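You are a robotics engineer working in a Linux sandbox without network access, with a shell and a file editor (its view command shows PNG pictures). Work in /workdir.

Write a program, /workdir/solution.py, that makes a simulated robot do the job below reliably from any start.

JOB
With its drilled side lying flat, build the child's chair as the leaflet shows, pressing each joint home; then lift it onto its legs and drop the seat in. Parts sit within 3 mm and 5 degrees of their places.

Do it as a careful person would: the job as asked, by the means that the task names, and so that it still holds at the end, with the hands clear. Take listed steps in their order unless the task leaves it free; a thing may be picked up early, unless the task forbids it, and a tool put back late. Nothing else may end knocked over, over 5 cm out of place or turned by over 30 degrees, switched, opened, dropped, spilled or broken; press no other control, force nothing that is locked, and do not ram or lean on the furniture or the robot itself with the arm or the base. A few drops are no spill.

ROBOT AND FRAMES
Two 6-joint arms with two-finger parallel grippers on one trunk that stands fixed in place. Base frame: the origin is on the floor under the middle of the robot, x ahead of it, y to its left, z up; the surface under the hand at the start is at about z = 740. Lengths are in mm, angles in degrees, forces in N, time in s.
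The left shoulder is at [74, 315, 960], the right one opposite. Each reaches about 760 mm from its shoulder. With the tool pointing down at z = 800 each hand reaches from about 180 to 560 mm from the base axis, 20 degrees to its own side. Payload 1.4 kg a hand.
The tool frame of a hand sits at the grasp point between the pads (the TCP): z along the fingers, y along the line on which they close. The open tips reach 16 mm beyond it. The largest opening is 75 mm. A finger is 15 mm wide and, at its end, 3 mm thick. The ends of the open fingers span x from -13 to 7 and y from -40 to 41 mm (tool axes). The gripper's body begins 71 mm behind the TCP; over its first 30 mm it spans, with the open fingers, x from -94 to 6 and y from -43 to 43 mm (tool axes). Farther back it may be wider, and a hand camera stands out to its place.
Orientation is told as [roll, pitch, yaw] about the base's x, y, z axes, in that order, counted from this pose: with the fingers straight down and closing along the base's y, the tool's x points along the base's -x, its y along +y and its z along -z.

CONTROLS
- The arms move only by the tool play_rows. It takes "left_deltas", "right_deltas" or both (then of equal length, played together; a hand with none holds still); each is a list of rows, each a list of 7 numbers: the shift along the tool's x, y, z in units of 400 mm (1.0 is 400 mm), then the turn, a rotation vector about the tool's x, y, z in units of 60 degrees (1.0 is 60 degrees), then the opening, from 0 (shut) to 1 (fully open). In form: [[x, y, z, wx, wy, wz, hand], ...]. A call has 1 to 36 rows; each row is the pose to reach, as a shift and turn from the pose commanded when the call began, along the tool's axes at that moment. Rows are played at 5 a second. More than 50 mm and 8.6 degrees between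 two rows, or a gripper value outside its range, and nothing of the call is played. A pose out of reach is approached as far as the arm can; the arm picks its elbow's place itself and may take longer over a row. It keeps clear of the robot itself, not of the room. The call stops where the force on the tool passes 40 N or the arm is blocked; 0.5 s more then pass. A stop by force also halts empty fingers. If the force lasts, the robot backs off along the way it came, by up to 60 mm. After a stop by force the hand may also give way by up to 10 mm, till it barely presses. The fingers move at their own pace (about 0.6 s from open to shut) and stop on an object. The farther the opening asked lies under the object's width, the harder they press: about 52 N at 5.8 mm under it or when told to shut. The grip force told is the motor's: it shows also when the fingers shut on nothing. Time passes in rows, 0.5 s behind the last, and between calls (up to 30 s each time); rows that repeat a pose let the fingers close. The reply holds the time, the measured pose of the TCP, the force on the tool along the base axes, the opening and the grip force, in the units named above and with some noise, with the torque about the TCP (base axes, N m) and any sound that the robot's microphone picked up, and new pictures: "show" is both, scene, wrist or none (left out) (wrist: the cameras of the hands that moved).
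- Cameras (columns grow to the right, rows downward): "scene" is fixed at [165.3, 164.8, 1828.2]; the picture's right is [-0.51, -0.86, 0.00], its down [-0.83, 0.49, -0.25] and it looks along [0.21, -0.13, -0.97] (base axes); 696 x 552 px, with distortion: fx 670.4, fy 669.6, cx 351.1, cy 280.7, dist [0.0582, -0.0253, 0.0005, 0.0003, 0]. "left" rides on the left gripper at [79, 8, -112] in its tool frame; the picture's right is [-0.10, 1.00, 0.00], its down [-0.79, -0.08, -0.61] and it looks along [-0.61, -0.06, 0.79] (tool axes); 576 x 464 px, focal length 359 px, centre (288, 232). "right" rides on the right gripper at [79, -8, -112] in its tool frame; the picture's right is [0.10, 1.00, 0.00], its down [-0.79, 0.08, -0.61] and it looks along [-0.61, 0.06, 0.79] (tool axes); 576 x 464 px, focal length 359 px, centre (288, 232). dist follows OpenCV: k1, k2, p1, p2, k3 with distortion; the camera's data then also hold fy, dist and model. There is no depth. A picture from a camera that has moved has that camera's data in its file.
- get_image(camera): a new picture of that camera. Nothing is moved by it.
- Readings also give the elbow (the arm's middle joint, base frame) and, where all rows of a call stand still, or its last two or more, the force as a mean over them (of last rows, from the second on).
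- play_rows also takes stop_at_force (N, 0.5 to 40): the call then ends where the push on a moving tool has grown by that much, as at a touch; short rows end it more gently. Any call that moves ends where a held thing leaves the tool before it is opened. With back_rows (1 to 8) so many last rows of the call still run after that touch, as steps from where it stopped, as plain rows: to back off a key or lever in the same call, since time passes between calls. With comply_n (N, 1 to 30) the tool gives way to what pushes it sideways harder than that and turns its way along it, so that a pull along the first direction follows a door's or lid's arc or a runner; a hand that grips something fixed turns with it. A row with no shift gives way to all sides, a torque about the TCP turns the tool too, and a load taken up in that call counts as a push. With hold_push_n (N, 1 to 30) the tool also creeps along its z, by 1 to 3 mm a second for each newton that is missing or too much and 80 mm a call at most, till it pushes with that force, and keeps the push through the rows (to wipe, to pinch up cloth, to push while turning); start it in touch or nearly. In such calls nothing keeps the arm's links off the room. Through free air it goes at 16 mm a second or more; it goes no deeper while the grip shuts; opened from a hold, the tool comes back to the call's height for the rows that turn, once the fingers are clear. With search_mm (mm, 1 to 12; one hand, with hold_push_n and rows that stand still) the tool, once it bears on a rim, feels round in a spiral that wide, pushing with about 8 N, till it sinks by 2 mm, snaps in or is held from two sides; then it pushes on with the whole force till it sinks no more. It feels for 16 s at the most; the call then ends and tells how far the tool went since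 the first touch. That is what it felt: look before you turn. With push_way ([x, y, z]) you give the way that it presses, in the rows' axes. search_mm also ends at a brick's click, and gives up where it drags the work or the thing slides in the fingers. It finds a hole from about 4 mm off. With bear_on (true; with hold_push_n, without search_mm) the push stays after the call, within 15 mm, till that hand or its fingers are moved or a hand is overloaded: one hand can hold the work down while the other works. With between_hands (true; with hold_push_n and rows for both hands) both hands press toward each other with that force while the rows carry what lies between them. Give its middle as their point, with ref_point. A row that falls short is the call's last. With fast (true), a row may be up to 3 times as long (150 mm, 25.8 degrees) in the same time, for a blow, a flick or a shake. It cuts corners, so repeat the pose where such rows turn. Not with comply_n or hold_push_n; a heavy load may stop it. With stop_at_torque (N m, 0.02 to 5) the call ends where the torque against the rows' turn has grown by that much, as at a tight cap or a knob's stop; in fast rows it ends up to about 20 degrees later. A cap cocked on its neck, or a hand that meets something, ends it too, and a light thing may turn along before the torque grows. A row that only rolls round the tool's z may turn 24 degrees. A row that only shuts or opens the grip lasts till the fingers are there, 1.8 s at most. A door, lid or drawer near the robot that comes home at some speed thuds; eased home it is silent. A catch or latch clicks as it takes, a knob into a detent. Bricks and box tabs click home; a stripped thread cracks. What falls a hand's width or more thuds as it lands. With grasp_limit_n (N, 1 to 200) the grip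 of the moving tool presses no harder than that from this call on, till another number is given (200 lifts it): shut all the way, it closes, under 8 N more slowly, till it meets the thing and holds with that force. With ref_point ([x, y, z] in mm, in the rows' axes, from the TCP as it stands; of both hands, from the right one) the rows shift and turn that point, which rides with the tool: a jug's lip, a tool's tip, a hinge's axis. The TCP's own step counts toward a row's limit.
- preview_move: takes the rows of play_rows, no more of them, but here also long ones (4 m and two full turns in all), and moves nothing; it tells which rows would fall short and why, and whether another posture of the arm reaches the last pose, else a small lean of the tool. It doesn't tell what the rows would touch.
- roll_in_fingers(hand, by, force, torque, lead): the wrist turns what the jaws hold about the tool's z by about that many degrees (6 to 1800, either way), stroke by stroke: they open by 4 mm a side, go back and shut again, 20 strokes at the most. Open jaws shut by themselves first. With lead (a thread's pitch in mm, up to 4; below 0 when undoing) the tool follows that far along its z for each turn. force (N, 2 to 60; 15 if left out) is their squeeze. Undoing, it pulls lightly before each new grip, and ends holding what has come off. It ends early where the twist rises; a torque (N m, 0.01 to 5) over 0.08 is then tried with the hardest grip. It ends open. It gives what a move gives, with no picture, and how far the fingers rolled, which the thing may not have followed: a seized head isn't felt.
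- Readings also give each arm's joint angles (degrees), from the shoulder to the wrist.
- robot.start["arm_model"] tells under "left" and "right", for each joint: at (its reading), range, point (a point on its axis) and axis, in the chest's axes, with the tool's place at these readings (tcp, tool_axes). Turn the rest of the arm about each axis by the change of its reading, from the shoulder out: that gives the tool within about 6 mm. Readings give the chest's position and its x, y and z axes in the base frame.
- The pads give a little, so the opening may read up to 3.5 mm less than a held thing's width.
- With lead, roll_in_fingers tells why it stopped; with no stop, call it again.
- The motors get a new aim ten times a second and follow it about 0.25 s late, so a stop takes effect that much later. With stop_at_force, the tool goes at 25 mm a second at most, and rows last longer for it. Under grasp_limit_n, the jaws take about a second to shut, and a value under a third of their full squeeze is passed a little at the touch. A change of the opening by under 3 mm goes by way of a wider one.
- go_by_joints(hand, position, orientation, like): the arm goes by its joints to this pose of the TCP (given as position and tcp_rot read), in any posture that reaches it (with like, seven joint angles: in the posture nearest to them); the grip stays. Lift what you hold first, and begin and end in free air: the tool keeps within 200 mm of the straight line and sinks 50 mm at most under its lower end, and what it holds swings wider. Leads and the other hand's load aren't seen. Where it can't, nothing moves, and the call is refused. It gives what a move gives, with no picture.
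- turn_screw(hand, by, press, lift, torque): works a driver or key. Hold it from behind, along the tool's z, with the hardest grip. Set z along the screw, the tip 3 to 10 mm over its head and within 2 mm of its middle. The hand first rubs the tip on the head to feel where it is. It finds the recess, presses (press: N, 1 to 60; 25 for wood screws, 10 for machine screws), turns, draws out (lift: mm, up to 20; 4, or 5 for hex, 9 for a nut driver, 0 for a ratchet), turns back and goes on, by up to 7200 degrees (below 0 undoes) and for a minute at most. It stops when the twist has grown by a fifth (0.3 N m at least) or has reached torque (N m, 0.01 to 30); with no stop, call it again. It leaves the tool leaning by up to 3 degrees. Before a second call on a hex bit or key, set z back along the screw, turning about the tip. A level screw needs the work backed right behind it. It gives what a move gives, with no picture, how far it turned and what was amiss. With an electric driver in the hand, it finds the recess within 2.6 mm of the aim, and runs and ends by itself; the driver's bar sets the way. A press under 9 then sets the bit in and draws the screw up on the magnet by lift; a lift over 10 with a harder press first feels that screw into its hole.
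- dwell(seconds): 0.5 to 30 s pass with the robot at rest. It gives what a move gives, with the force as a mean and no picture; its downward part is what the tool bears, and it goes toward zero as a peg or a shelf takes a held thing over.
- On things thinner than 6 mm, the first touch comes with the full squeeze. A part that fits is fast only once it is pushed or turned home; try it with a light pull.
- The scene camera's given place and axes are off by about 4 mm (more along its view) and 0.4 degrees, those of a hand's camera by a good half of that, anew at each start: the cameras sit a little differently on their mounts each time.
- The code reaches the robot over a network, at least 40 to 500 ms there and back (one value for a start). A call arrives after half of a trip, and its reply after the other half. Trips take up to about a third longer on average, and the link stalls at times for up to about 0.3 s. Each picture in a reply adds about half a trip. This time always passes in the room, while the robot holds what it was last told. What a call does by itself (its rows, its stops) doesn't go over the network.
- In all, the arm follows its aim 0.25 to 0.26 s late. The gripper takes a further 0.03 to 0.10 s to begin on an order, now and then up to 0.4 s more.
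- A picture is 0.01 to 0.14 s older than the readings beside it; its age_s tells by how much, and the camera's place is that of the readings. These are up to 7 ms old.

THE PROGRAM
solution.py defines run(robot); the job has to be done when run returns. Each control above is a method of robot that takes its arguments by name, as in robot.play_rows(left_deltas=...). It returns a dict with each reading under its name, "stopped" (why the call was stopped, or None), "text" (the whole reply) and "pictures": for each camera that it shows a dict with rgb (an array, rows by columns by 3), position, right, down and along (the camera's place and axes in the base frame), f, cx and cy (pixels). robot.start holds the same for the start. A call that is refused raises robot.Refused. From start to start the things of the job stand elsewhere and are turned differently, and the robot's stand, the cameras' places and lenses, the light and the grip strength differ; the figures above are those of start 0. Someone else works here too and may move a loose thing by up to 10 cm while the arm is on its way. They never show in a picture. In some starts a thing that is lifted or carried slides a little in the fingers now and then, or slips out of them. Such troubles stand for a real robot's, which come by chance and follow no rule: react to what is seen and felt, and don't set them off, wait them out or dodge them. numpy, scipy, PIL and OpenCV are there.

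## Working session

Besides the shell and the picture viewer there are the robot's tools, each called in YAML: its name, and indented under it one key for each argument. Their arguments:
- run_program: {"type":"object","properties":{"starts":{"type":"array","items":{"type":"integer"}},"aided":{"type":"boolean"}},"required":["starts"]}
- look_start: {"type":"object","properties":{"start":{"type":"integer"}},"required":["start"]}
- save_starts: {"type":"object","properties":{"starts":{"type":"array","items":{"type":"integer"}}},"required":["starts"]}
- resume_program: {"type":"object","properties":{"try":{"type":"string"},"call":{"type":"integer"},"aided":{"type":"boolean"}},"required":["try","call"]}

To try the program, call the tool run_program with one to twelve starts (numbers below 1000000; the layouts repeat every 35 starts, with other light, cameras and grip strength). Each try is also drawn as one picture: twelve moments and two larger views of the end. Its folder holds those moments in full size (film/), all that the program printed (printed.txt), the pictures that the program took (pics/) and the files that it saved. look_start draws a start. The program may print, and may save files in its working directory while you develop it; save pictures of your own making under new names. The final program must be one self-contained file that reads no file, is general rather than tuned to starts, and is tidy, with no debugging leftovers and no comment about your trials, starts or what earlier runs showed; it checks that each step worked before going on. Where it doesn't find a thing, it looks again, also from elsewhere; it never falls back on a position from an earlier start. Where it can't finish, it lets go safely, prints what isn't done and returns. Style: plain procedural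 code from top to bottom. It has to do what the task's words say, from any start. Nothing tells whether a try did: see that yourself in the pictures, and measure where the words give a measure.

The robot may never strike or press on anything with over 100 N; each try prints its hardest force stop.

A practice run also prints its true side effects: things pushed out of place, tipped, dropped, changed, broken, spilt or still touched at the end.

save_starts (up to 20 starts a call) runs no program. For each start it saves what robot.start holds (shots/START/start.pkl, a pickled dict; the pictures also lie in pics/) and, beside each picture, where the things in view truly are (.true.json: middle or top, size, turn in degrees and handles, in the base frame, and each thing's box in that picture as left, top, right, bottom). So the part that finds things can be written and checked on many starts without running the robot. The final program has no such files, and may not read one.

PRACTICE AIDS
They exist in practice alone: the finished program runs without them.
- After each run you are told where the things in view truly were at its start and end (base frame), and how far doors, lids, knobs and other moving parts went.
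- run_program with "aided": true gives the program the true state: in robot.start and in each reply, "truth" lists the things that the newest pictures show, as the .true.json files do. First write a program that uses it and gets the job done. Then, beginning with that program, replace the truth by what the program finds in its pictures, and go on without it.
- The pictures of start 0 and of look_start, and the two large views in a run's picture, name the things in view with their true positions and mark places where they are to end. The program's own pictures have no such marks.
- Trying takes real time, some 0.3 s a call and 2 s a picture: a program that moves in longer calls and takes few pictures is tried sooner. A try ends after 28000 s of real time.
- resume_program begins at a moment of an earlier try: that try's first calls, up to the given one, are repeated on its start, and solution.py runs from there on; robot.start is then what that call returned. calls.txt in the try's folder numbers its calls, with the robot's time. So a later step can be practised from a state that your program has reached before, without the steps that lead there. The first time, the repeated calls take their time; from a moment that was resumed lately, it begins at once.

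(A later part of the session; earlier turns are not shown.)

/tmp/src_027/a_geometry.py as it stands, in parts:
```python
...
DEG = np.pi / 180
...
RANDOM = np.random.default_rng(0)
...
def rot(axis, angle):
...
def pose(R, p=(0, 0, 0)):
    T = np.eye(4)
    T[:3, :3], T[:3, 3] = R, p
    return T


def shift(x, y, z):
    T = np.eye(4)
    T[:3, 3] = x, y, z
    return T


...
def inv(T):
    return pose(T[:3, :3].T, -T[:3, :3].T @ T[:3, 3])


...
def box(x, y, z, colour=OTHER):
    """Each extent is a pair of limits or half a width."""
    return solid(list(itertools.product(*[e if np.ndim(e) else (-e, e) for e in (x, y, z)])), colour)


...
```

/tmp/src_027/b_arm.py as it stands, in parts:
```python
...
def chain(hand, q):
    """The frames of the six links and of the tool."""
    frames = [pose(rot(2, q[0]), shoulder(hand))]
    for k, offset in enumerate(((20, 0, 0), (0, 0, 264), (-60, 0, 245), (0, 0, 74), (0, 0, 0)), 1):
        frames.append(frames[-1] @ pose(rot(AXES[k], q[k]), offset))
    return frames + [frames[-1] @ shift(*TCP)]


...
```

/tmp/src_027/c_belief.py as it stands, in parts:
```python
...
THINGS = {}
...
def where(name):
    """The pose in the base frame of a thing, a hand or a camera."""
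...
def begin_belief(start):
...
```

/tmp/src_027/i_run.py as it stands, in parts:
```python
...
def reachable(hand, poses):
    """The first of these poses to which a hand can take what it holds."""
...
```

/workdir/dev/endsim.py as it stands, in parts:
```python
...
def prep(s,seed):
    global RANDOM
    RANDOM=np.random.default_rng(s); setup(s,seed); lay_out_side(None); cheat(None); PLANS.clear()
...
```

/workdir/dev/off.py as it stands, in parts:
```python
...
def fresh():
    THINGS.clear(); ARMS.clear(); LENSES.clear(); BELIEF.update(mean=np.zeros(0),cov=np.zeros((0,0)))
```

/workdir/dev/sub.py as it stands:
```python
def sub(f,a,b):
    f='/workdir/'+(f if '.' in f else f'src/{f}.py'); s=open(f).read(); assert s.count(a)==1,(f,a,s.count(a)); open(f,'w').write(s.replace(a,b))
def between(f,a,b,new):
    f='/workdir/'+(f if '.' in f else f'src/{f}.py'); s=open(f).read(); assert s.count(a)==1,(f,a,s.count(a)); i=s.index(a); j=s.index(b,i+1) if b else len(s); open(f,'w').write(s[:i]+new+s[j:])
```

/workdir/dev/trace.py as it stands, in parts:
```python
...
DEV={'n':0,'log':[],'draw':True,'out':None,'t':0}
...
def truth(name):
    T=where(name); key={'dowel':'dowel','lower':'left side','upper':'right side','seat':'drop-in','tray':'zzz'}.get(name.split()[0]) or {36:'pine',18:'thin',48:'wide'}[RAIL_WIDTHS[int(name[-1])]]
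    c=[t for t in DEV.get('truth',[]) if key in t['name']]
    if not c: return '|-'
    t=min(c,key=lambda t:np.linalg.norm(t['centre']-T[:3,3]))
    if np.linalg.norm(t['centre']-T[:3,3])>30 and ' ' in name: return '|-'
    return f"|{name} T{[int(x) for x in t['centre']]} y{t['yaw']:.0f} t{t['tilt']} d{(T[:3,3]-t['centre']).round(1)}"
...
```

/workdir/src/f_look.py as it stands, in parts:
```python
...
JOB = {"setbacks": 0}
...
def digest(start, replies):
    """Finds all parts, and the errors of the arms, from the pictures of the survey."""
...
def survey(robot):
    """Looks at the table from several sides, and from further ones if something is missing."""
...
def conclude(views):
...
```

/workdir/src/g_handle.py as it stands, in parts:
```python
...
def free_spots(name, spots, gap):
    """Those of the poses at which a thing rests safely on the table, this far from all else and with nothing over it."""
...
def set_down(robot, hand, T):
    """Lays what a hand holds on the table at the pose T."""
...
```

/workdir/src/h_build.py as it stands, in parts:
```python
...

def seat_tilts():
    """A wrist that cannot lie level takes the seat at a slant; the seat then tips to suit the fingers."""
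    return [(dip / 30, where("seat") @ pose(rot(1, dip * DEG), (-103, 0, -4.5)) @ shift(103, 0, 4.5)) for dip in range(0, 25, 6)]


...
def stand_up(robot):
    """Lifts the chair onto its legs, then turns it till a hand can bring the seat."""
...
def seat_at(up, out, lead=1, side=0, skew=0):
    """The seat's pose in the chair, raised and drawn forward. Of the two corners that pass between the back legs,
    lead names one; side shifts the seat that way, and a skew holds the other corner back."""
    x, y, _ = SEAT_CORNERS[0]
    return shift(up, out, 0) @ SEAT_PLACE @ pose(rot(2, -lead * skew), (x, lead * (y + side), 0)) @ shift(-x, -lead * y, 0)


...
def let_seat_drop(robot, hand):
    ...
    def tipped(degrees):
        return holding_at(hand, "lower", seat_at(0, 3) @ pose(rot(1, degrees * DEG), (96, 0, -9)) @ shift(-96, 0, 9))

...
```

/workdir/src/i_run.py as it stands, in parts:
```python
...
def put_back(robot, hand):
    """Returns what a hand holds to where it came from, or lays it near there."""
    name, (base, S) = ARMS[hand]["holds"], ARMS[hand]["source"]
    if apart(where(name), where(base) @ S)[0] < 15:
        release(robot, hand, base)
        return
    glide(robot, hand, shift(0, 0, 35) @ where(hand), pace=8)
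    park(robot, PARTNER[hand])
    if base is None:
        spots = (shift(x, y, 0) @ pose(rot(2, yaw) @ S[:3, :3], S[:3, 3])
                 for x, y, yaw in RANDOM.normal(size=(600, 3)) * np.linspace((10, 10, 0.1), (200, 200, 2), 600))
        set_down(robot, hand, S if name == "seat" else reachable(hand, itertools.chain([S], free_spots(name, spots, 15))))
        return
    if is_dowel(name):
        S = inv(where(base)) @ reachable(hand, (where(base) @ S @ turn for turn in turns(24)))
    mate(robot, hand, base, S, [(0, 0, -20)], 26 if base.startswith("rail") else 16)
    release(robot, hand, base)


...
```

```bash
cd /workdir && python3 - <<'E'
exec(open('/workdir/dev/sub.py').read())
sub('i_run','''        spots = (shift(x, y, 0) @ pose(rot(2, yaw) @ S[:3, :3], S[:3, 3])
                 for x, y, yaw in RANDOM.normal(size=(600, 3)) * np.linspace((10, 10, 0.1), (200, 200, 2), 600))
        set_down(robot, hand, S if name == "seat" else reachable(hand, itertools.chain([S], free_spots(name, spots, 15))))
''','''        moves = RANDOM.normal(size=(600, 3)) * np.linspace((10, 10, 0.1), (200, 200, 2), 600)
        if name == "seat":
            spots = (S @ pose(rot(2, yaw)) @ tipped_about((48, 0, -9), dip) for dip in (0, 10, 20) for yaw in moves[:, 2])
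        else:
            spots = free_spots(name, (shift(x, y, 0) @ pose(rot(2, yaw) @ S[:3, :3], S[:3, 3]) for x, y, yaw in moves), 15)
        set_down(robot, hand, reachable(hand, itertools.chain([S], spots)))
''')
sub('h_build','''def seat_tilts():''','''def tipped_about(point, degrees):
    """Raises the seat's front and lowers its back."""
    return pose(rot(1, degrees * DEG), point) @ inv(shift(*point))


def seat_tilts():''')
sub('h_build','''where("seat") @ pose(rot(1, dip * DEG), (-103, 0, -4.5)) @ shift(103, 0, 4.5))''','''where("seat") @ tipped_about((-103, 0, -4.5), dip))''')
sub('h_build','''seat_at(0, 3) @ pose(rot(1, degrees * DEG), (96, 0, -9)) @ shift(-96, 0, 9))''','''seat_at(0, 3) @ tipped_about((96, 0, -9), degrees))''')
E
cat dev/off.py; echo ------; cat dev/sim.py; echo ------; cat dev/endsim.py; echo -----; cat dev/endall.sh; cat /tmp/all.sh
```

```text
import os; os.environ["OMP_NUM_THREADS"]=os.environ["OPENBLAS_NUM_THREADS"]="1"
import glob,pickle,sys,time
exec(''.join(open(f).read() for f in sorted(glob.glob('/workdir/src/[a-y]_*.py')))+open('/workdir/dev/trace.py').read())
def fresh():
    THINGS.clear(); ARMS.clear(); LENSES.clear(); BELIEF.update(mean=np.zeros(0),cov=np.zeros((0,0)))
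------
exec(open('/workdir/dev/off.py').read())
sys.path.insert(0,'/workdir/dev'); from layouts import layout
os.makedirs('/tmp/sim',exist_ok=True); os.chdir('/tmp/sim')
START=pickle.load(open('/workdir/shots/0/start.pkl','rb'))
np.set_printoptions(precision=0)
def setup(s,seed=0):
    rng=np.random.default_rng(s*100+seed); fresh(); JOB.clear(); JOB['setbacks']=0; begin_belief(START); L=layout(s)
    g=lambda k:[t for t in sorted(L,key=lambda t:-t['centre'][1]) if k in t['name']]
    P=lambda t:pose(rot(2,(t['yaw']+90)*DEG),t['centre'])
    ox,oy=np.array(g('drop-in')[0]['centre'][:2])-(575,-280); Z=np.zeros(6)
    for h in SIDE:
        a=ARMS[h]; BELIEF['mean'][a['at']][:6]=rng.normal(size=6)*(.7,.7,.7,2,2,2)*DEG; a.update(q=REST[h],aim=REST[h],terms=error_terms(h,REST[h],0))
    put('seat',shift(575+ox,-280+oy,809),Z,solids=SEAT); put('lower',P(g('left side')[0]),Z,solids=FRAME)
    for _ in range(200):
        put('upper',pose(rot(2,0),(378+ox+rng.uniform(-30,30),262+oy+rng.uniform(0,8),749)),Z,solids=FRAME)
        if gap_between(placed([(where('upper'),FRAME)]),placed([(where('lower'),FRAME)]),10)>=10: break
    put('tray',shift(494+ox,330+oy,740),Z,solids=TRAY)
    for k,(x,y) in enumerate(SOCKETS): put(f'dowel {k}',shift(x,y,25),Z,'tray',DOWEL)
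    for k in range(6):
        if k<2: T=P(g('pine')[k]); y=T[1,3]
        else: y-=rng.uniform(42,62); T=pose(rot(2,rng.normal()*3*DEG),(308+ox+rng.uniform(-32,32),y,740+RAIL_WIDTHS[k]/2))
        put(f'rail {k}',T@pose(rot(1,-np.pi/2)),Z,solids=RAILS[RAIL_WIDTHS[k]])
    put('room',np.eye(4),Z,solids=[box((645+ox,1000),(-100+oy,430+oy),(740,1000)),box((850+ox,1000),(-700,700),(740,1000)),box((150+ox,900),(-900,-626+oy),(740,810)),box((150+ox,900),(520+oy,900),(740,810))])
    put('seat stand',where('seat'),Z,solids=SEAT_STAND)
    JOB['edge']=150+ox; JOB['table']=(GRID[...,0]>150+ox)&(GRID[...,1]<520+oy)
    return ox,oy
------
exec(open('/workdir/dev/fake.py').read())
import io
def cheat(r):
    for h in SIDE: park(r,h)
    for k in range(6):
        put(f'rail {k}',rail_place(k),np.zeros(6),'lower')
        for top in (0,1): b,S,_=socket(k,top); put(f'dowel {k+6*top}',S,np.zeros(6),b)
    put('upper',UPPER_PLACE,np.zeros(6),'lower')
def chair(T=None):
    T=where('lower') if T is None else T; return apply(T,(0,0,119))[:2],round(np.arctan2(T[1,1],T[0,1])/DEG-90)%360
def review(r):
    for h in SIDE: park(r,h)
    for t in THINGS.values(): t['suspect']=False
def prep(s,seed):
    global RANDOM
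    RANDOM=np.random.default_rng(s); setup(s,seed); lay_out_side(None); cheat(None); PLANS.clear()
if __name__=='__main__':
  for a in sys.argv[1:]:
    seed,s=divmod(int(a),35); t=time.time(); prep(s,seed); o=io.StringIO(); at=where('lower')[:2,3]
    TRIES=2
    with contextlib.redirect_stdout(o): ok=persist(FAKE,stand_up) and persist(FAKE,drop_seat_in); stand_back(FAKE)
    fl=lambda p:next((f'{x:.1f}' for x in p if isinstance(x,float)),'')
    print(a,s,at,int(JOB['edge']),'ok' if ok else 'FAIL',f'{time.time()-t:.0f}s',*chair(),' '.join(p[1][0]+''.join(x[0].upper() for x in p if isinstance(x,str) and x in SIDE)+fl(p) for p in PLANS if p[1]!='x'),o.getvalue().replace('\n',' ').replace('Setback: ','')[:150],flush=True)
-----
#!/bin/bash
echo "$@" | xargs -n 2 -P 2 python3 /workdir/dev/endsim.py 2>&1
#!/bin/bash
# all.sh mode layouts...
m=$1; shift; a=(); b=(); i=0; for s in "$@"; do if ((i%2)); then b+=($s); else a+=($s); fi; i=$((i+1)); done
python3 /tmp/a.py $m ${a[@]} > /tmp/o1.txt 2>&1 & python3 /tmp/a.py $m ${b[@]} > /tmp/o2.txt 2>&1; wait; cat /tmp/o1.txt /tmp/o2.txt | sed -E 's/ j[LR]0\.[0-9]//g'
```

```bash
cd /workdir && cat dev/fake.py; echo -----; cat dev/trace.py; echo ----; cat dev/sum.sh; cat dev/pic.py; cat dev/e13.py; ls runs | tail -30; df -h /workdir | tail -1
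```

```text
exec(open('/workdir/dev/sim.py').read())
import collections
ROWS=[0]
def play(robot,aims,show='none',**o):
    for h,rows in aims.items():
        a=ARMS[h]; prev=a['aim']
        for q in rows:
            d,an=apart(forward(h,prev),forward(h,q)); prev=q
            assert d<50 and an<8.6*DEG,('step',d,an/DEG)
        a['aim']=q=rows[-1]
        for _ in range(6): q=q+a['aim']-aim_at(h,q)
        a.update(q=q,terms=error_terms(h,q,0),gap=a['opening'] or WIDTH[0]); ROWS[0]+=len(rows)+5
    return {'short':False}
WIDTH=[0]; _grasp=grasp
def grasp(robot,plan,*a): WIDTH[0]=plan.get('width'); return _grasp(robot,plan,*a)
_release=release
def release(*a,**k): r=_release(*a,**k); WIDTH[0]=0; return r
def track(view,names=None): return {n:1 for n in THINGS}
def view_in(r,c): return {'camera':c}
def picture(r,c): return {'camera':c}
def doubt(*a): return np.zeros(3)
_press=press
def press(*a): HEARD['snap']=True; return _press(*a)
import types; FAKE=types.SimpleNamespace(Refused=KeyError)
def checkpoint(t=''): pass
PLANS=[]
def note(*a):
    if 'plan' in a[0]: PLANS.append(a)
    if a[0]=='way?': PLANS.append(('','x')+a[2:])
def trial(s,steps,seed=0,verbose=False):
    setup(s,seed); PLANS.clear(); ROWS[0]=0; t=time.time(); res='ok'
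    try:
        for f,*a in steps: f(None,*a)
    except Mishap as e: res=f'FAIL {f.__name__} {a} {e}'
    fl=lambda p:next((f'{x:.1f}' for x in p if isinstance(x,float)),'')
    print(s,where('lower')[:2,3],res,f'{time.time()-t:.0f}s sim {ROWS[0]/5:.0f}',' '.join(p[1][0]+''.join(x[0].upper() for x in p if isinstance(x,str) and x in SIDE)+fl(p) for p in PLANS),flush=True)
    if verbose:
        for p in PLANS: print('  ',*p)
_route=route
def route(hand,goal,*a):
    try: return _route(hand,goal,*a)
    except Mishap:
        pickle.dump((dump_state(),hand,goal),open(f'/tmp/sim/route{int(time.time()*10)%100000}.pkl','wb')); raise
-----
import pickle as _pk, time as _time
DEV={'n':0,'log':[],'draw':True,'out':None,'t':0}
np.set_printoptions(precision=2,suppress=True,linewidth=220)
def note(*a):
    if DEV['out'] is None: DEV['out']=open('notes.txt','w',buffering=1)
    print(f"[{DEV['t']:.0f}s c{len(DEV['log'])}]",*[(round(float(x),2) if isinstance(x,(float,np.floating)) else x) for x in a],file=DEV['out'])
def trace_view(view,shares):
    DEV['n']+=1
    note('  view',DEV['n'],view['camera'],len(shares),' '.join(f'{k}:{v:.2f}' for k,v in shares.items() if (v<.7 and THINGS[k]['parent']!='tray') or THINGS[k]['parent'] in ARMS))
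    if not DEV['draw']: return
    names=[n for n in bodies() if THINGS[n]['solids'][0]['colour']!=OTHER]
    im=cv2.resize((255*(view['rgb']/255)**.7).astype('u1'),None,fx=1.5,fy=1.5,interpolation=cv2.INTER_CUBIC)[...,::-1].copy()
    if names:
        l=outline(view,names)
        if len(l['X']):
            t,g=find_edges(view,l['pixels'],l['normals'],l['kind'],3)
            for p,ok in zip(l['pixels'],g&(abs(t)<1.5)): cv2.circle(im,tuple(int(x) for x in (((p+.5)*1.5-.5)*16)),14,(0,255,0) if ok else (0,0,255),-1,cv2.LINE_AA,4)
    cv2.imwrite(f"v{DEV['n']:03d}_{view['camera']}.jpg",im,[cv2.IMWRITE_JPEG_QUALITY,85])
def dump_state():
    return _pk.dumps(({k:{a:b for a,b in v.items() if a!='solids'} for k,v in THINGS.items()},{k:solid_key(v['solids']) for k,v in THINGS.items()},ARMS,LENSES,BELIEF,globals().get('JOB')))
def _named(): return dict(FRAME=FRAME,DOWEL=DOWEL,TRAY=TRAY,SEAT=SEAT,TRUNK=TRUNK,SEAT_STAND=SEAT_STAND,**{f'R{w}':v for w,v in RAILS.items()})
def solid_key(s):
    for k,v in _named().items():
        if s is v: return k
    return s
def load_state(b):
    t,s,a,l,be,j=_pk.loads(b); THINGS.clear(); THINGS.update(t); ARMS.update({h:dict({'adrift':False,'spare':17},**v) for h,v in a.items()}); LENSES.update(l); BELIEF.update(be)
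    if j is not None: JOB.update(j)
    for k in t: THINGS[k]['solids']=_named()[s[k]] if isinstance(s[k],str) else s[k]
def checkpoint(tag=''):
    note('CHECKPOINT',tag); open(f"state{len(DEV['log']):04d}.pkl",'wb').write(dump_state())
class Logged:
    def __init__(s,r): s.r=r; s.start=r.start; s.Refused=r.Refused
    def __getattr__(s,k):
        def f(**kw):
            r=getattr(s.r,k)(**kw); DEV['t']=r.get('time',DEV['t']); DEV['log'].append((k,kw,{a:b for a,b in r.items() if a!='pictures'}))
            if r.get('truth'): DEV['truth']=r['truth']
            ex=[l for l in r['text'].split('\n') if not l.startswith(('time','left_','right_','chest','left joints','right joints','stops so far'))]
            if ex and k!='get_image': note('   >>',' | '.join(ex))
            return r
        return f
def truth(name):
    T=where(name); key={'dowel':'dowel','lower':'left side','upper':'right side','seat':'drop-in','tray':'zzz'}.get(name.split()[0]) or {36:'pine',18:'thin',48:'wide'}[RAIL_WIDTHS[int(name[-1])]]
    c=[t for t in DEV.get('truth',[]) if key in t['name']]
    if not c: return '|-'
    t=min(c,key=lambda t:np.linalg.norm(t['centre']-T[:3,3]))
    if np.linalg.norm(t['centre']-T[:3,3])>30 and ' ' in name: return '|-'
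    return f"|{name} T{[int(x) for x in t['centre']]} y{t['yaw']:.0f} t{t['tilt']} d{(T[:3,3]-t['centre']).round(1)}"
def resume(robot,path):
    load_state(open('/workdir/runs/'+path,'rb').read()); take_readings(robot.start)
----
#!/bin/bash
for d in /workdir/runs/$1_*; do echo "== $(basename $d)"; grep -E "AMISS|AGAIN|heard.*pop|STIR|SLID|SETBACK|ASTRAY|Trace|Error|>> stop|thud|found again|seat pushed|pressed|wall|REVIEW \['" $d/notes.txt | cut -c1-${2:-170}; done
exec(open('/workdir/dev/off.py').read())
import json
os.makedirs('/tmp/t5',exist_ok=True); os.chdir('/tmp/t5')
def pic(R,f):
    p=json.load(open(f'/workdir/runs/{R}/pics/{f}.json')); p['rgb']=cv2.imread(f'/workdir/runs/{R}/pics/{f}.png')[...,::-1]; return make_view(f.split('_')[1],p)
def state(R,n,c=None):
    load_state(open(f'/workdir/runs/{R}/state{n:04d}.pkl','rb').read())
    if c: take_readings(pickle.load(open(f'/workdir/runs/{R}/log.pkl','rb'))[1][c-1][2])
def main(robot):
    import glob
    p=np.r_[robot.start['left_position'],robot.start['right_position']]; best=[]
    for R,n in RESUMES:
        r=_pk.load(open(f'/workdir/runs/{R}/log.pkl','rb'))[1][n-1][2]
        best.append((np.abs(p-np.array(list(r['left_position'])+list(r['right_position']))).max(),R,n))
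    _,R,n=min(best); note('resuming',R,n,_)
    resume(robot,f'{R}/state{n:04d}.pkl')
    for s in [(stand_up,),(drop_seat_in,)]:
        note('STEP',s[0].__name__,s[1:])
        JOB['setbacks']=0
        s[0](robot)
        checkpoint(s[0].__name__)
    for h in SIDE: park(robot,h)
    track(picture(robot,'scene'))
RESUMES=[('022_start0',472),('022_start7',504)]
025_start38
025_start39
025_start40
025_start41
025_start44
025_start45
025_start46
025_start47
025_start50
025_start55
026_start36
026_start37
026_start38
026_start39
026_start40
026_start41
026_start44
026_start46
026_start50
026_start55
027_start80
027_start82
027_start84
027_start86
027_start88
027_start89
027_start91
027_start92
027_start93
027_start94
/dev/vda        252G  8.8G   73G  11% /
```

```bash
cd /workdir && cat > dev/wall.py <<'E'
exec(open('/workdir/dev/off.py').read())
os.makedirs('/tmp/t6',exist_ok=True); os.chdir('/tmp/t6'); DEV['draw']=False
for R in sys.argv[1:]:
    st,reps=pickle.load(open(f'/workdir/runs/{R}/survey.pkl','rb')); fresh(); t=time.time()
    begin_belief(st); v=digest(st,reps); miss=[n for n,x in THINGS.items() if x['lost']]
    if miss: print(R,'MISSING',miss); continue
    conclude(v); DEV['truth']=st.get('truth') or []
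    for r in reps:
        if len(r.get('truth') or [])>len(DEV['truth']): DEV['truth']=r['truth']
    f=THINGS['room']['solids']
    errs=[truth(n).split(' d')[-1] for n in ('seat','lower','upper')]
    print(R,f'{time.time()-t:.0f}s','seatx',int(where('seat')[0,3]),'edge',JOB['edge'],'wall',f[0]['corners'][0,0],[tuple(s['corners'][0,:2].astype(int).tolist()) for s in f[1:-2]],f[-2]['corners'][-1,1],f[-1]['corners'][0,1],*errs,flush=True)
E
ls -d runs/027_* runs/026_* | xargs -n1 basename | xargs -n 5 -P 2 python3 dev/wall.py
```

```text
026_start41 58s seatx 672 edge 238.0 wall 934.0 [(802, -140), (746, -120), (746, 0), (746, 140), (746, 280)] -630.0 520.0 [-2.6 -2.  12. ] [-2.7 -1.2 -0. ] |-
026_start36 61s seatx 572 edge 144.0 wall 838.0 [(714, -220), (644, -200), (646, -140), (648, 0), (652, 140)] -730.0 420.0 [-2.6 -3.3 12. ] [-3.1 -3.   0. ] |-
026_start37 49s seatx 576 edge 148.0 wall 840.0 [(662, -80), (656, -20), (656, 0), (674, 140), (654, 240), (654, 280)] -624.0 524.0 [ 1.3  1.9 12. ] [ 0.8  2.2 -0. ] |-
026_start44 54s seatx 628 edge 198.0 wall 890.0 [(722, -140), (698, -80), (698, 0), (698, 140), (698, 280)] -668.0 486.0 [ 3.1  9.6 12. ] [ 1.8 10.2 -0. ] |-
026_start38 60s seatx 669 edge 234.0 wall 934.0 [(396, -720), (398, -700), (744, -140), (744, 0), (742, 140), (742, 280)] -678.0 472.0 [-5.6 -1.9 12. ] [-5.6 -0.6 -0. ] |-
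026_start46 59s seatx 573 edge 144.0 wall 836.0 [(542, -760), (308, -740), (704, -80), (648, -60), (648, 0), (648, 140), (648, 280)] -584.0 566.0 [-1.2 -4.5 12. ] [-1.6 -4.7 -0. ] |-
026_start39 59s seatx 628 edge 200.0 wall 898.0 [(712, -160), (710, -140), (708, 0), (708, 140)] -722.0 426.0 [ 4.   3.4 12. ] [2.6 2.5 0. ] |-
026_start50 61s seatx 683 edge 250.0 wall 946.0 [(774, -200), (758, -140), (758, 0), (756, 140)] -724.0 422.0 [ 8.1  0.6 12. ] [ 6.9  0.5 -0. ] |-
026_start40 57s seatx 577 edge 150.0 wall 844.0 [(660, -220), (658, -200), (658, -140), (660, -80), (660, 0), (660, 140)] -728.0 420.0 [ 2.5 -2.4 12. ] [ 2.3 -2.3  0. ] |-
026_start55 58s seatx 574 edge 146.0 wall 840.0 [(704, -180), (662, -160), (662, -140), (648, -80), (650, 0), (650, 140)] -676.0 474.0 [-0.2 -0.7 12. ] [ 0.3 -0.1 -0. ] |-
027_start80 47s seatx 677 edge 242.0 wall 938.0 [(752, -260), (752, -140), (752, 0), (752, 140)] -760.0 370.0 [ 2.4 -3.3 12. ] [ 2.6 -2.5  0. ] |-
027_start89 49s seatx 673 edge 238.0 wall 940.0 [(746, -80), (746, 0), (760, 120), (762, 140), (748, 220), (748, 280), (750, 340)] -626.0 526.0 [-1.5  0.5 12. ] [-0.3  1.5 -0. ] |-
027_start82 31s seatx 677 edge 244.0 wall 944.0 [(756, -140), (758, 0), (758, 140), (760, 280)] -676.0 472.0 [ 2.9 -0.3 12. ] [ 2.3  0.4 -0. ] |-
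027_start91 30s seatx 578 edge 152.0 wall 842.0 [(656, -60), (654, 0), (654, 140), (652, 280)] -572.0 576.0 [ 3.8  3.1 12. ] [ 3.5  3.1 -0. ] |-
027_start84 28s seatx 578 edge 150.0 wall 844.0 [(660, -200), (648, -140), (648, 0), (648, 140)] -730.0 420.0 [ 3.4 -1.4 12. ] [ 2.5 -1.3 -0. ] |-
027_start92 26s seatx 579 edge 150.0 wall 846.0 [(668, -140), (658, -80), (660, -40), (660, 0), (662, 140), (664, 280)] -674.0 474.0 [ 4.5  0.6 12. ] [ 5.6  2.1 -0. ] |-
027_start86 27s seatx 674 edge 240.0 wall 938.0 [(804, -80), (756, -60), (752, 0), (750, 140), (748, 240), (748, 280), (882, 360)] -572.0 578.0 [-0.5  4.7 12. ] [-1.7  5.  -0. ] |-
027_start93 29s seatx 675 edge 242.0 wall 940.0 [(760, -160), (760, -140), (758, 0), (758, 140)] -672.0 478.0 [ 0.4  4.2 12. ] [-0.7  3.5 -0. ] |-
027_start88 29s seatx 673 edge 236.0 wall 936.0 [(744, -100), (744, 0), (748, 140), (750, 240), (750, 280)] -632.0 518.0 [-1.7 -4.  12. ] [-1.9 -3.3 -0. ] |-
027_start94 28s seatx 579 edge 152.0 wall 844.0 [(630, -80), (626, -40), (622, 0), (638, 140), (612, 240), (610, 280)] -622.0 526.0 [ 4.5  6.5 12. ] [ 0.7  4.  -0. ] |-
```

```bash
cd /workdir && sed -i 's/box((850+ox,1000),(-700,700),(740,1000))/box((838+ox,1138+ox),1200,(740,2000))/' dev/sim.py && (timeout 570 dev/endall.sh 0 1 2 5 7 11 13 14 20 21 22 24 27 29 30 33)
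```

```text
2 2 [392.  25.] 150 ok 47s [398. 298.] 107 lL0.3 lL1.8 sR1.2 
0 0 [392.  19.] 150 ok 61s [364. 302.] 109 lL0.3 lL1.7 sR1.2 
1 1 [400. -78.] 150 ok 53s [486. 233.] 80 lR2.2 sR1.0 
5 5 [383. -93.] 150 FAIL 100s [ 389. -101.] 230 lR0.7 lL5.6 lL6.7 lL6.7 lL6.7 lL6.9 the chair stands where no arm can bring the seat. the chair stands where no arm can bring the seat. 
7 7 [417. -89.] 150 FAIL 171s [ 364. -102.] 218 lR0.7 lL6.0 lL7.1 lL7.6 the chair stands where no arm can bring the seat. the left arm finds no free way. 
13 13 [420. -55.] 150 FAIL 171s [365. -61.] 227 lR0.3 lL6.1 lL7.0 lL7.6 the chair stands where no arm can bring the seat. the left arm finds no free way. 
11 11 [375.  37.] 150 ok 44s [495. 386.] 85 lL1.8 sR1.7 
20 20 [413. -30.] 150 ok 35s [464. 256.] 102 lL0.5 lL1.6 sR1.1 
14 14 [400. -83.] 150 ok 53s [462. 223.] 86 lR1.9 sR1.0 
21 21 [380.  70.] 150 ok 41s [465. 128.] 109 lL0.5 lR1.6 sR1.3 
22 22 [422. -29.] 150 ok 36s [468. 262.] 102 lL0.7 lL1.7 sR1.3 
24 24 [392.   7.] 150 ok 49s [483.  68.] 99 lL0.5 lR1.7 sR1.6 
27 27 [420. -55.] 150 FAIL 99s [ 361. -113.] 232 lR0.4 lL5.8 lL7.0 lL6.8 lL6.7 lL6.8 the chair stands where no arm can bring the seat. the chair stands where no arm can bring the seat. 
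30 30 [ 416. -132.] 150 FAIL 80s [ 356. -148.] 218 lR0.7 lL5.7 lL6.4 the chair stands where no arm can bring the seat. the left arm finds no free way. While standing back: the left arm finds no free way. 
```

```bash
cd /workdir && ls runs | grep -E "start(5|40|7|42|13|48|27|62|30|65)$"; for r in 026_start40 025_start40 022_start7; do echo == $r; grep -v -E " ease |view|cand" runs/$r/notes.txt | sed -n '/STEP stand_up/,$p' | cut -c1-230 | head -40; done
```

```text
004_start5
009_start27
009_start30
010_start27
019_start5
020_start7
022_start7
024_start48
025_start40
026_start40
== 026_start40
[1646s c485] STEP stand_up ()
[1646s c485] way? plan right 1.73 [-0.    0.14 -0.99] [-28. -34. 238.] [ 27.56  71.18  54.45 -38.35 -69.91  94.01] [  52.3    10.37   84.41   81.28    8.22 -106.14]
[1646s c485] way? plan left 1.97 [-0.85 -0.53 -0.  ] [-26.  -26.  238.5] [-31.66  26.95  78.93  49.1  -23.05 -42.89] [-28.39  28.69 116.08 -57.42  55.18 -91.71]
[1646s c485] way? plan right 1.82 [-0.    0.14 -0.99] [-28. -34. 238.] [ 27.56  71.18  54.45 -38.35 -69.91  94.01] [ 19.17   8.81  86.52  81.51  -7.02 107.96]
[1646s c485] way? plan right 1.82 [-0.    0.14 -0.99] [-28. -34. 238.] [ 27.56  71.18  54.45 -38.35 -69.91  94.01] [ 19.17   8.81  86.52  81.51  -7.02 107.96]
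[1646s c485] plan lower right 1.82 17 [-0.    0.14 -0.99] [-28. -34. 238.] [ 28.  76.  53. -42. -70.  94.] [ 19.   8.  96.  73.  -7. 108.]
[1682s c487] doubt [0.17 0.2  0.34]
[1687s c489] grasped lower 35.7 |lower T[379, -96, 749] y-86 t0 d[ 3.1 -1.7  0.1]
[1691s c490] lifted |lower T[385, -95, 787] y-86 t1 d[ 3.5 -1.2  1.9] [ 359.25 -133.47 1025.74] [-0.2 -0.4 -9.4] (array([-15.68,  19.38, 117.09]), np.float64(9.217781856))
[1717s c494] hover [44.31 -6.75 -2.16 -0.94  1.01  1.13] |lower T[485, 362, 982] y-1 t89 d[ 1.8 -0.8  2.3]
[1724s c496] down [ 6.04 -3.19 -0.12 -0.48 -0.34  0.79] |lower T[475, 362, 941] y0 t90 d[ 8.2 -2.9  5. ]
[1733s c499] CHECKPOINT chair stands
[1733s c499] chair [480.15 238.98] 179.0 0.79
[1733s c499] CHECKPOINT stand_up
[1733s c499] STEP drop_seat_in ()
[1733s c499] plan seat right 0.95 17 [ 0.9   0.32 -0.29] [-103.   -35.    -4.5] [-36.  39. 124. -22. -44.  63.] [ 68.  34. 103. -24.  46. 118.] [ 71.  32. 106. -23.  50. 120.]
[1746s c502] doubt [0.92 0.86 0.25]
[1753s c505] grasped seat 9.2 |seat T[579, -380, 806] y-87 t10 d[-1.  -2.8  3. ]
[1759s c506] lifted |seat T[577, -381, 903] y-88 t14 d[ 4.9 -4.2 12.9] [ 481.27 -421.08  936.57] [ 0.3 -0.2 -4.2] (array([ 8.28, -1.47, 84.42]), np.float64(3.1324968))
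[1788s c512] look [ 0.79  2.06 -1.34  0.36  1.59 -1.3 ] [0.61 0.36 0.28] |seat T[428, 248, 954] y-95 t0 d[ 2.6 -2.4 11.4] |lower T[477, 360, 940] y0 t90 d[ 2.5 -1.7 -0. ]
[1791s c514] look [-1.36 -0.03  0.86 -0.84  0.11  0.85] [0.56 0.32 0.25] |seat T[430, 246, 954] y-95 t0 d[ 2.3 -2.2 10.2] |lower T[477, 360, 940] y0 t90 d[ 2.5 -1.7  0. ]
[1791s c514] CHECKPOINT seat lined up
[1802s c518] threaded True [19.95 17.06 -1.15 20.93 17.46 -1.15 21.81 17.25 -1.51] |seat T[458, 243, 949] y-90 t1 d[ 2.5 -2.1 11.4] |lower T[478, 361, 940] y0 t90 d[ 2.  -2.5  0. ]
[1806s c520] look [ 0.38  2.52 -1.88  0.43  1.54 -1.88  0.8   2.03 -1.01] [0.47 0.32 0.28] |seat T[470, 243, 949] y-90 t0 d[ 1.8 -2.  11.8] |lower T[478, 361, 940] y0 t90 d[ 2.1 -2.4  0. ]
[1809s c522] look [-2.66 -0.13 -0.55 -2.11  0.13 -0.56 -1.89 -0.   -0.78] [0.42 0.3  0.24] |seat T[471, 243, 947] y-90 t0 d[ 2.9 -2.6 11. ] |lower T[478, 361, 940] y0 t90 d[ 2.2 -2.3  0. ]
[1813s c523] seat down 7.03 [ 7.14  3.23 -0.27  6.27  3.4  -0.27  6.09  3.31 -0.42] |seat T[472, 242, 935] y-90 t0 d[ 2.5 -1.9 10.5]
[1813s c523] CHECKPOINT seat down
[1820s c527] seat left [-3.81 -1.23 -0.04  0.1   0.07 -0.06] |seat T[471, 241, 928] y-90 t0 d[ 2.5 -2.5 11.1] |lower T[477, 361, 940] y0 t90 d[ 2.6 -2.3  0. ]
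[1842s c533] seat pushed 0.98 [ 0.32  0.41 -0.64  0.09 -0.19 -0.09] |seat T[475, 242, 928] y-90 t0 d[ 2.1 -2.  10.5] |lower T[477, 361, 940] y0 t90 d[ 2.1 -2.4  0. ]
[1842s c533] CHECKPOINT drop_seat_in
[1848s c534] wall 2866.97 cpu 347.22
[1848s c534] CHECKPOINT end
== 025_start40
== 022_start7
[1489s c504] STEP stand_up ()
[1489s c504] way? plan right 1.68 [-0.    0.14 -0.99] [-28. -34. 238.] [ 28.79  53.07  91.6  -59.38 -53.84  90.89] [13.29  2.21 93.38 80.42 -7.63 92.4 ]
[1489s c504] way? plan right 1.61 [-0.    0.14 -0.99] [-28. -34. 238.] [ 28.79  53.07  91.6  -59.38 -53.84  90.89] [ 17.91  15.23  78.2   80.66  -7.42 105.45]
[1489s c504] way? plan right 1.61 [-0.    0.14 -0.99] [-28. -34. 238.] [ 28.79  53.07  91.6  -59.38 -53.84  90.89] [ 17.91  15.23  78.2   80.66  -7.42 105.45]
[1489s c504] plan lower right 1.61 [-0.    0.14 -0.99] [-28. -34. 238.] [ 29.  59.  91. -64. -54.  91.] [ 18.  14.  88.  72.  -7. 105.]
[1527s c506] doubt [0.2  0.22 0.32]
[1531s c508] grasped lower 35.7 |lower T[419, -94, 749] y-87 t0 d[-5.2  7.5  0.3]
[1535s c509] lifted |lower T[430, -91, 790] y-87 t2 d[-2.8  8.3  2.5] [ 393.66 -122.08 1030.26] [ 1.3  0.4 -8.2] (array([-14.86,  18.97, 118.96]), np.float64(9.217781856))
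[1554s c511]    >> stopped in row 36 (right hand): the arm was blocked; the commanded pose is now the measured one
[1564s c513]    >> stopped in row 36 (right hand): the arm was blocked; the commanded pose is now the measured one
[1567s c515]    >> stopped in row 6 (right hand): the arm was blocked; the commanded pose is now the measured one
[1567s c515] SETBACK stand_up () the right arm is held up on its way
[1567s c515] CHECKPOINT setback
[1595s c520] hover [ 5.02  0.85 39.97 -0.74  0.11  0.71] |lower T[422, -93, 787] y-86 t1 d[-3.3  7.6  2.3]
[1601s c522] down [ 5.48  2.65  3.36  0.34 -0.66 -0.04] |lower T[422, -92, 751] y-87 t0 d[-2.9  8.5  1.7]
[1608s c525] REVIEW []
[1612s c527] way? plan right 2.18 [-0.    0.14 -0.99] [-28. -34. 238.] [ 28.78  53.07  91.59 -59.38 -53.85  90.88] [ 30.11   8.83  86.04  79.12  -7.52 106.47]
[1612s c527] way? plan right 1.92 [-0.    0.14 -0.99] [-28. -34. 238.] [ 28.78  53.07  91.59 -59.38 -53.85  90.88] [ 18.01  15.25  78.15  80.72  -7.44 105.49]
[1612s c527] way? plan right 2.37 [-0.    0.14 -0.99] [-28. -34. 238.] [ 28.78  53.07  91.59 -59.38 -53.85  90.88] [ 18.01  15.25  78.15  80.72  -7.44 105.49]
[1612s c527] plan lower right 2.37 [-0.    0.14 -0.99] [-28. -34. 238.] [ 29.  59.  91. -64. -54.  91.] [ 18.  14.  88.  72.  -7. 106.]
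[1649s c529] doubt [0.17 0.19 0.27]
[1653s c531] grasped lower 35.7 |lower T[420, -94, 749] y-87 t0 d[-5.8  7.4  0.3]
[1657s c532] lifted |lower T[429, -92, 791] y-87 t1 d[-3.3  8.6  2.6] [ 392.4  -121.9  1029.84] [-1.6 -0.3 -9.1] (array([-15.23,  19.38, 117.31]), np.float64(9.217781856))
[1678s c534]    >> stopped in row 36 (right hand): the arm was blocked; the commanded pose is now the measured one
[1687s c536]    >> stopped in row 36 (right hand): the arm was blocked; the commanded pose is now the measured one
[1690s c538]    >> stopped in row 5 (right hand): the arm was blocked; the commanded pose is now the measured one
[1690s c538] SETBACK stand_up () the right arm is held up on its way
[1690s c538] CHECKPOINT setback
[1717s c543] hover [ 4.3   3.87 43.31  0.33  0.27  0.47] |lower T[422, -92, 790] y-86 t1 d[-3.7  9.5  2.6]
[1723s c545] down [ 5.4   2.37  3.55  0.27 -0.71 -0.12] |lower T[423, -93, 751] y-87 t0 d[-3.5  9.1  1.9]
[1730s c548] REVIEW []
[1734s c550] way? plan right 2.54 [-0.    0.14 -0.99] [-28. -34. 238.] [ 28.77  53.06  91.6  -59.39 -53.86  90.89] [  42.16   13.37   80.47   79.88    7.82 -106.98]
[1734s c550] way? plan right 3.16 [ 0.    0.28 -0.96] [-28. -34. 238.] [ 30.13  50.9   96.45 -62.67 -75.61 -88.63] [26.08  7.11 85.52 67.85  3.74 12.55]
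[1734s c550] way? plan right 3.23 [-0.77 -0.   -0.64] [-27.  96. 119.] [ 66.91  43.82  55.32  38.54 -14.55 -17.16] [ -0.46  58.32  55.16  57.71 -49.58  96.77]
[1734s c550] way? plan right 3.23 [ 0.    0.28 -0.96] [-28. -34. 238.] [ 30.13  50.9   96.45 -62.67 -75.61 -88.63] [ 27.61  19.63  69.28  80.34 -14.32 -63.81]
[1734s c550] way? plan right 2.93 [-0.    0.14 -0.99] [-28. -34. 238.] [ 28.77  53.06  91.6  -59.39 -53.86  90.89] [ 17.93  15.08  78.36  80.65  -7.43 105.87]
[1734s c550] way? plan right 3.1 [-0.    0.14 -0.99] [-28. -34. 238.] [ 28.77  53.06  91.6  -59.39 -53.86  90.89] [ 17.93  15.08  78.36  80.65  -7.43 105.87]
[1734s c550] plan lower right 3.1 [-0.    0.14 -0.99] [-28. -34. 238.] [ 29.  59.  91. -64. -54.  91.] [ 18.  14.  88.  72.  -7. 106.]
[1771s c552] doubt [0.16 0.18 0.26]
[1776s c554] grasped lower 35.7 |lower T[420, -95, 749] y-87 t0 d[-5.8  8.   0.4]
```

View /workdir/start0/pics/000_scene.png

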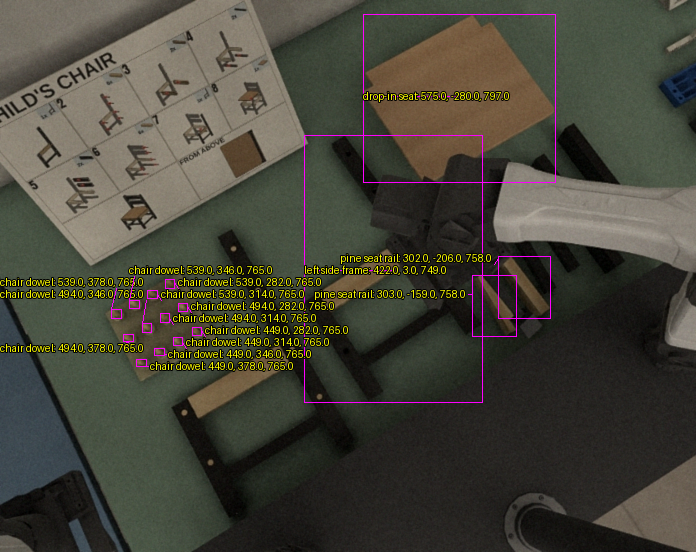

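```bash
cd /workdir && cat > /tmp/d1.py <<'E'
__name__='x'
exec(open('/workdir/dev/endsim.py').read())
s=int(sys.argv[1]); mode=sys.argv[2]
prep(s,0)
if mode=='nowall':
    THINGS['room']['solids'][1]=box((850,1000),(-700,700),(740,1000))
def note(*a):
    if a[0] in('way?','plan','chair'): print(f'{time.time()-t0:.0f}s',*a,flush=True)
_hw=has_way
def has_way(p):
    r=_hw(p); print('   ->',r,flush=True); return r
t0=time.time()
try: stand_up(FAKE)
except Mishap as e: print(e)
E
(timeout 280 python3 /tmp/d1.py 5 wall > /tmp/o1.txt 2>&1 & timeout 280 python3 /tmp/d1.py 5 nowall > /tmp/o2.txt 2>&1; wait); cut -c1-200 /tmp/o1.txt; echo; cut -c1-200 /tmp/o2.txt
```

```text
33s way? plan left 5.581942107320226 [ 0.  1. -1.] [-28. -34. 238.] [-19.  47. 108. -65.  70. -87.] [-58.  33.  58.  61. -33. -39.]
   -> True
44s way? plan right 0.729998843284768 [ 0.  1. -1.] [-28. -34. 238.] [45.  5. 94. 56. 29. 44.] [ 18.   8.  89.  76. -41. -75.]
   -> True
45s plan lower right 0.729998843284768 17 [ 0.  1. -1.] [-28. -34. 238.] [ 45.   5. 103.  48.  29.  44.] [ 18.   8.  98.  68. -41. -75.]
55s way? plan left 5.581942107320226 [ 0.  1. -1.] [-28. -34. 238.] [-19.  47. 108. -65.  70. -87.] [-58.  33.  58.  61. -33. -39.]
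   -> True
57s plan lower left 5.581942107320226 17 [ 0.  1. -1.] [-28. -34. 238.] [-19.  53. 107. -71.  70. -87.] [-58.  31.  69.  51. -33. -39.]
59s chair [ 378. -116.] -43.0 5.010441803510136 False
64s way? plan left 6.558838445064543 [ 0.  1. -1.] [-28. -34. 238.] [-15.  51.  99. -61.  82. -87.] [-19.  47. 108. -65.  70. -87.]
   -> False
the chair stands where no arm can bring the seat

36s way? plan left 5.581942107320226 [ 0.  1. -1.] [-28. -34. 238.] [-19.  47. 108. -65.  70. -87.] [-58.  33.  58.  61. -33. -39.]
   -> True
48s way? plan right 0.729998843284768 [ 0.  1. -1.] [-28. -34. 238.] [45.  5. 94. 56. 29. 44.] [ 18.   8.  89.  76. -41. -75.]
   -> True
49s plan lower right 0.729998843284768 17 [ 0.  1. -1.] [-28. -34. 238.] [ 45.   5. 103.  48.  29.  44.] [ 18.   8.  98.  68. -41. -75.]
60s way? plan left 5.581942107320226 [ 0.  1. -1.] [-28. -34. 238.] [-19.  47. 108. -65.  70. -87.] [-58.  33.  58.  61. -33. -39.]
   -> True
61s plan lower left 5.581942107320226 17 [ 0.  1. -1.] [-28. -34. 238.] [-19.  53. 107. -71.  70. -87.] [-58.  31.  69.  51. -33. -39.]
63s chair [ 378. -116.] -43.0 5.010441803510136 False
68s way? plan left 6.558838445064543 [ 0.  1. -1.] [-28. -34. 238.] [-15.  51.  99. -61.  82. -87.] [-19.  47. 108. -65.  70. -87.]
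   -> False
the chair stands where no arm can bring the seat
```

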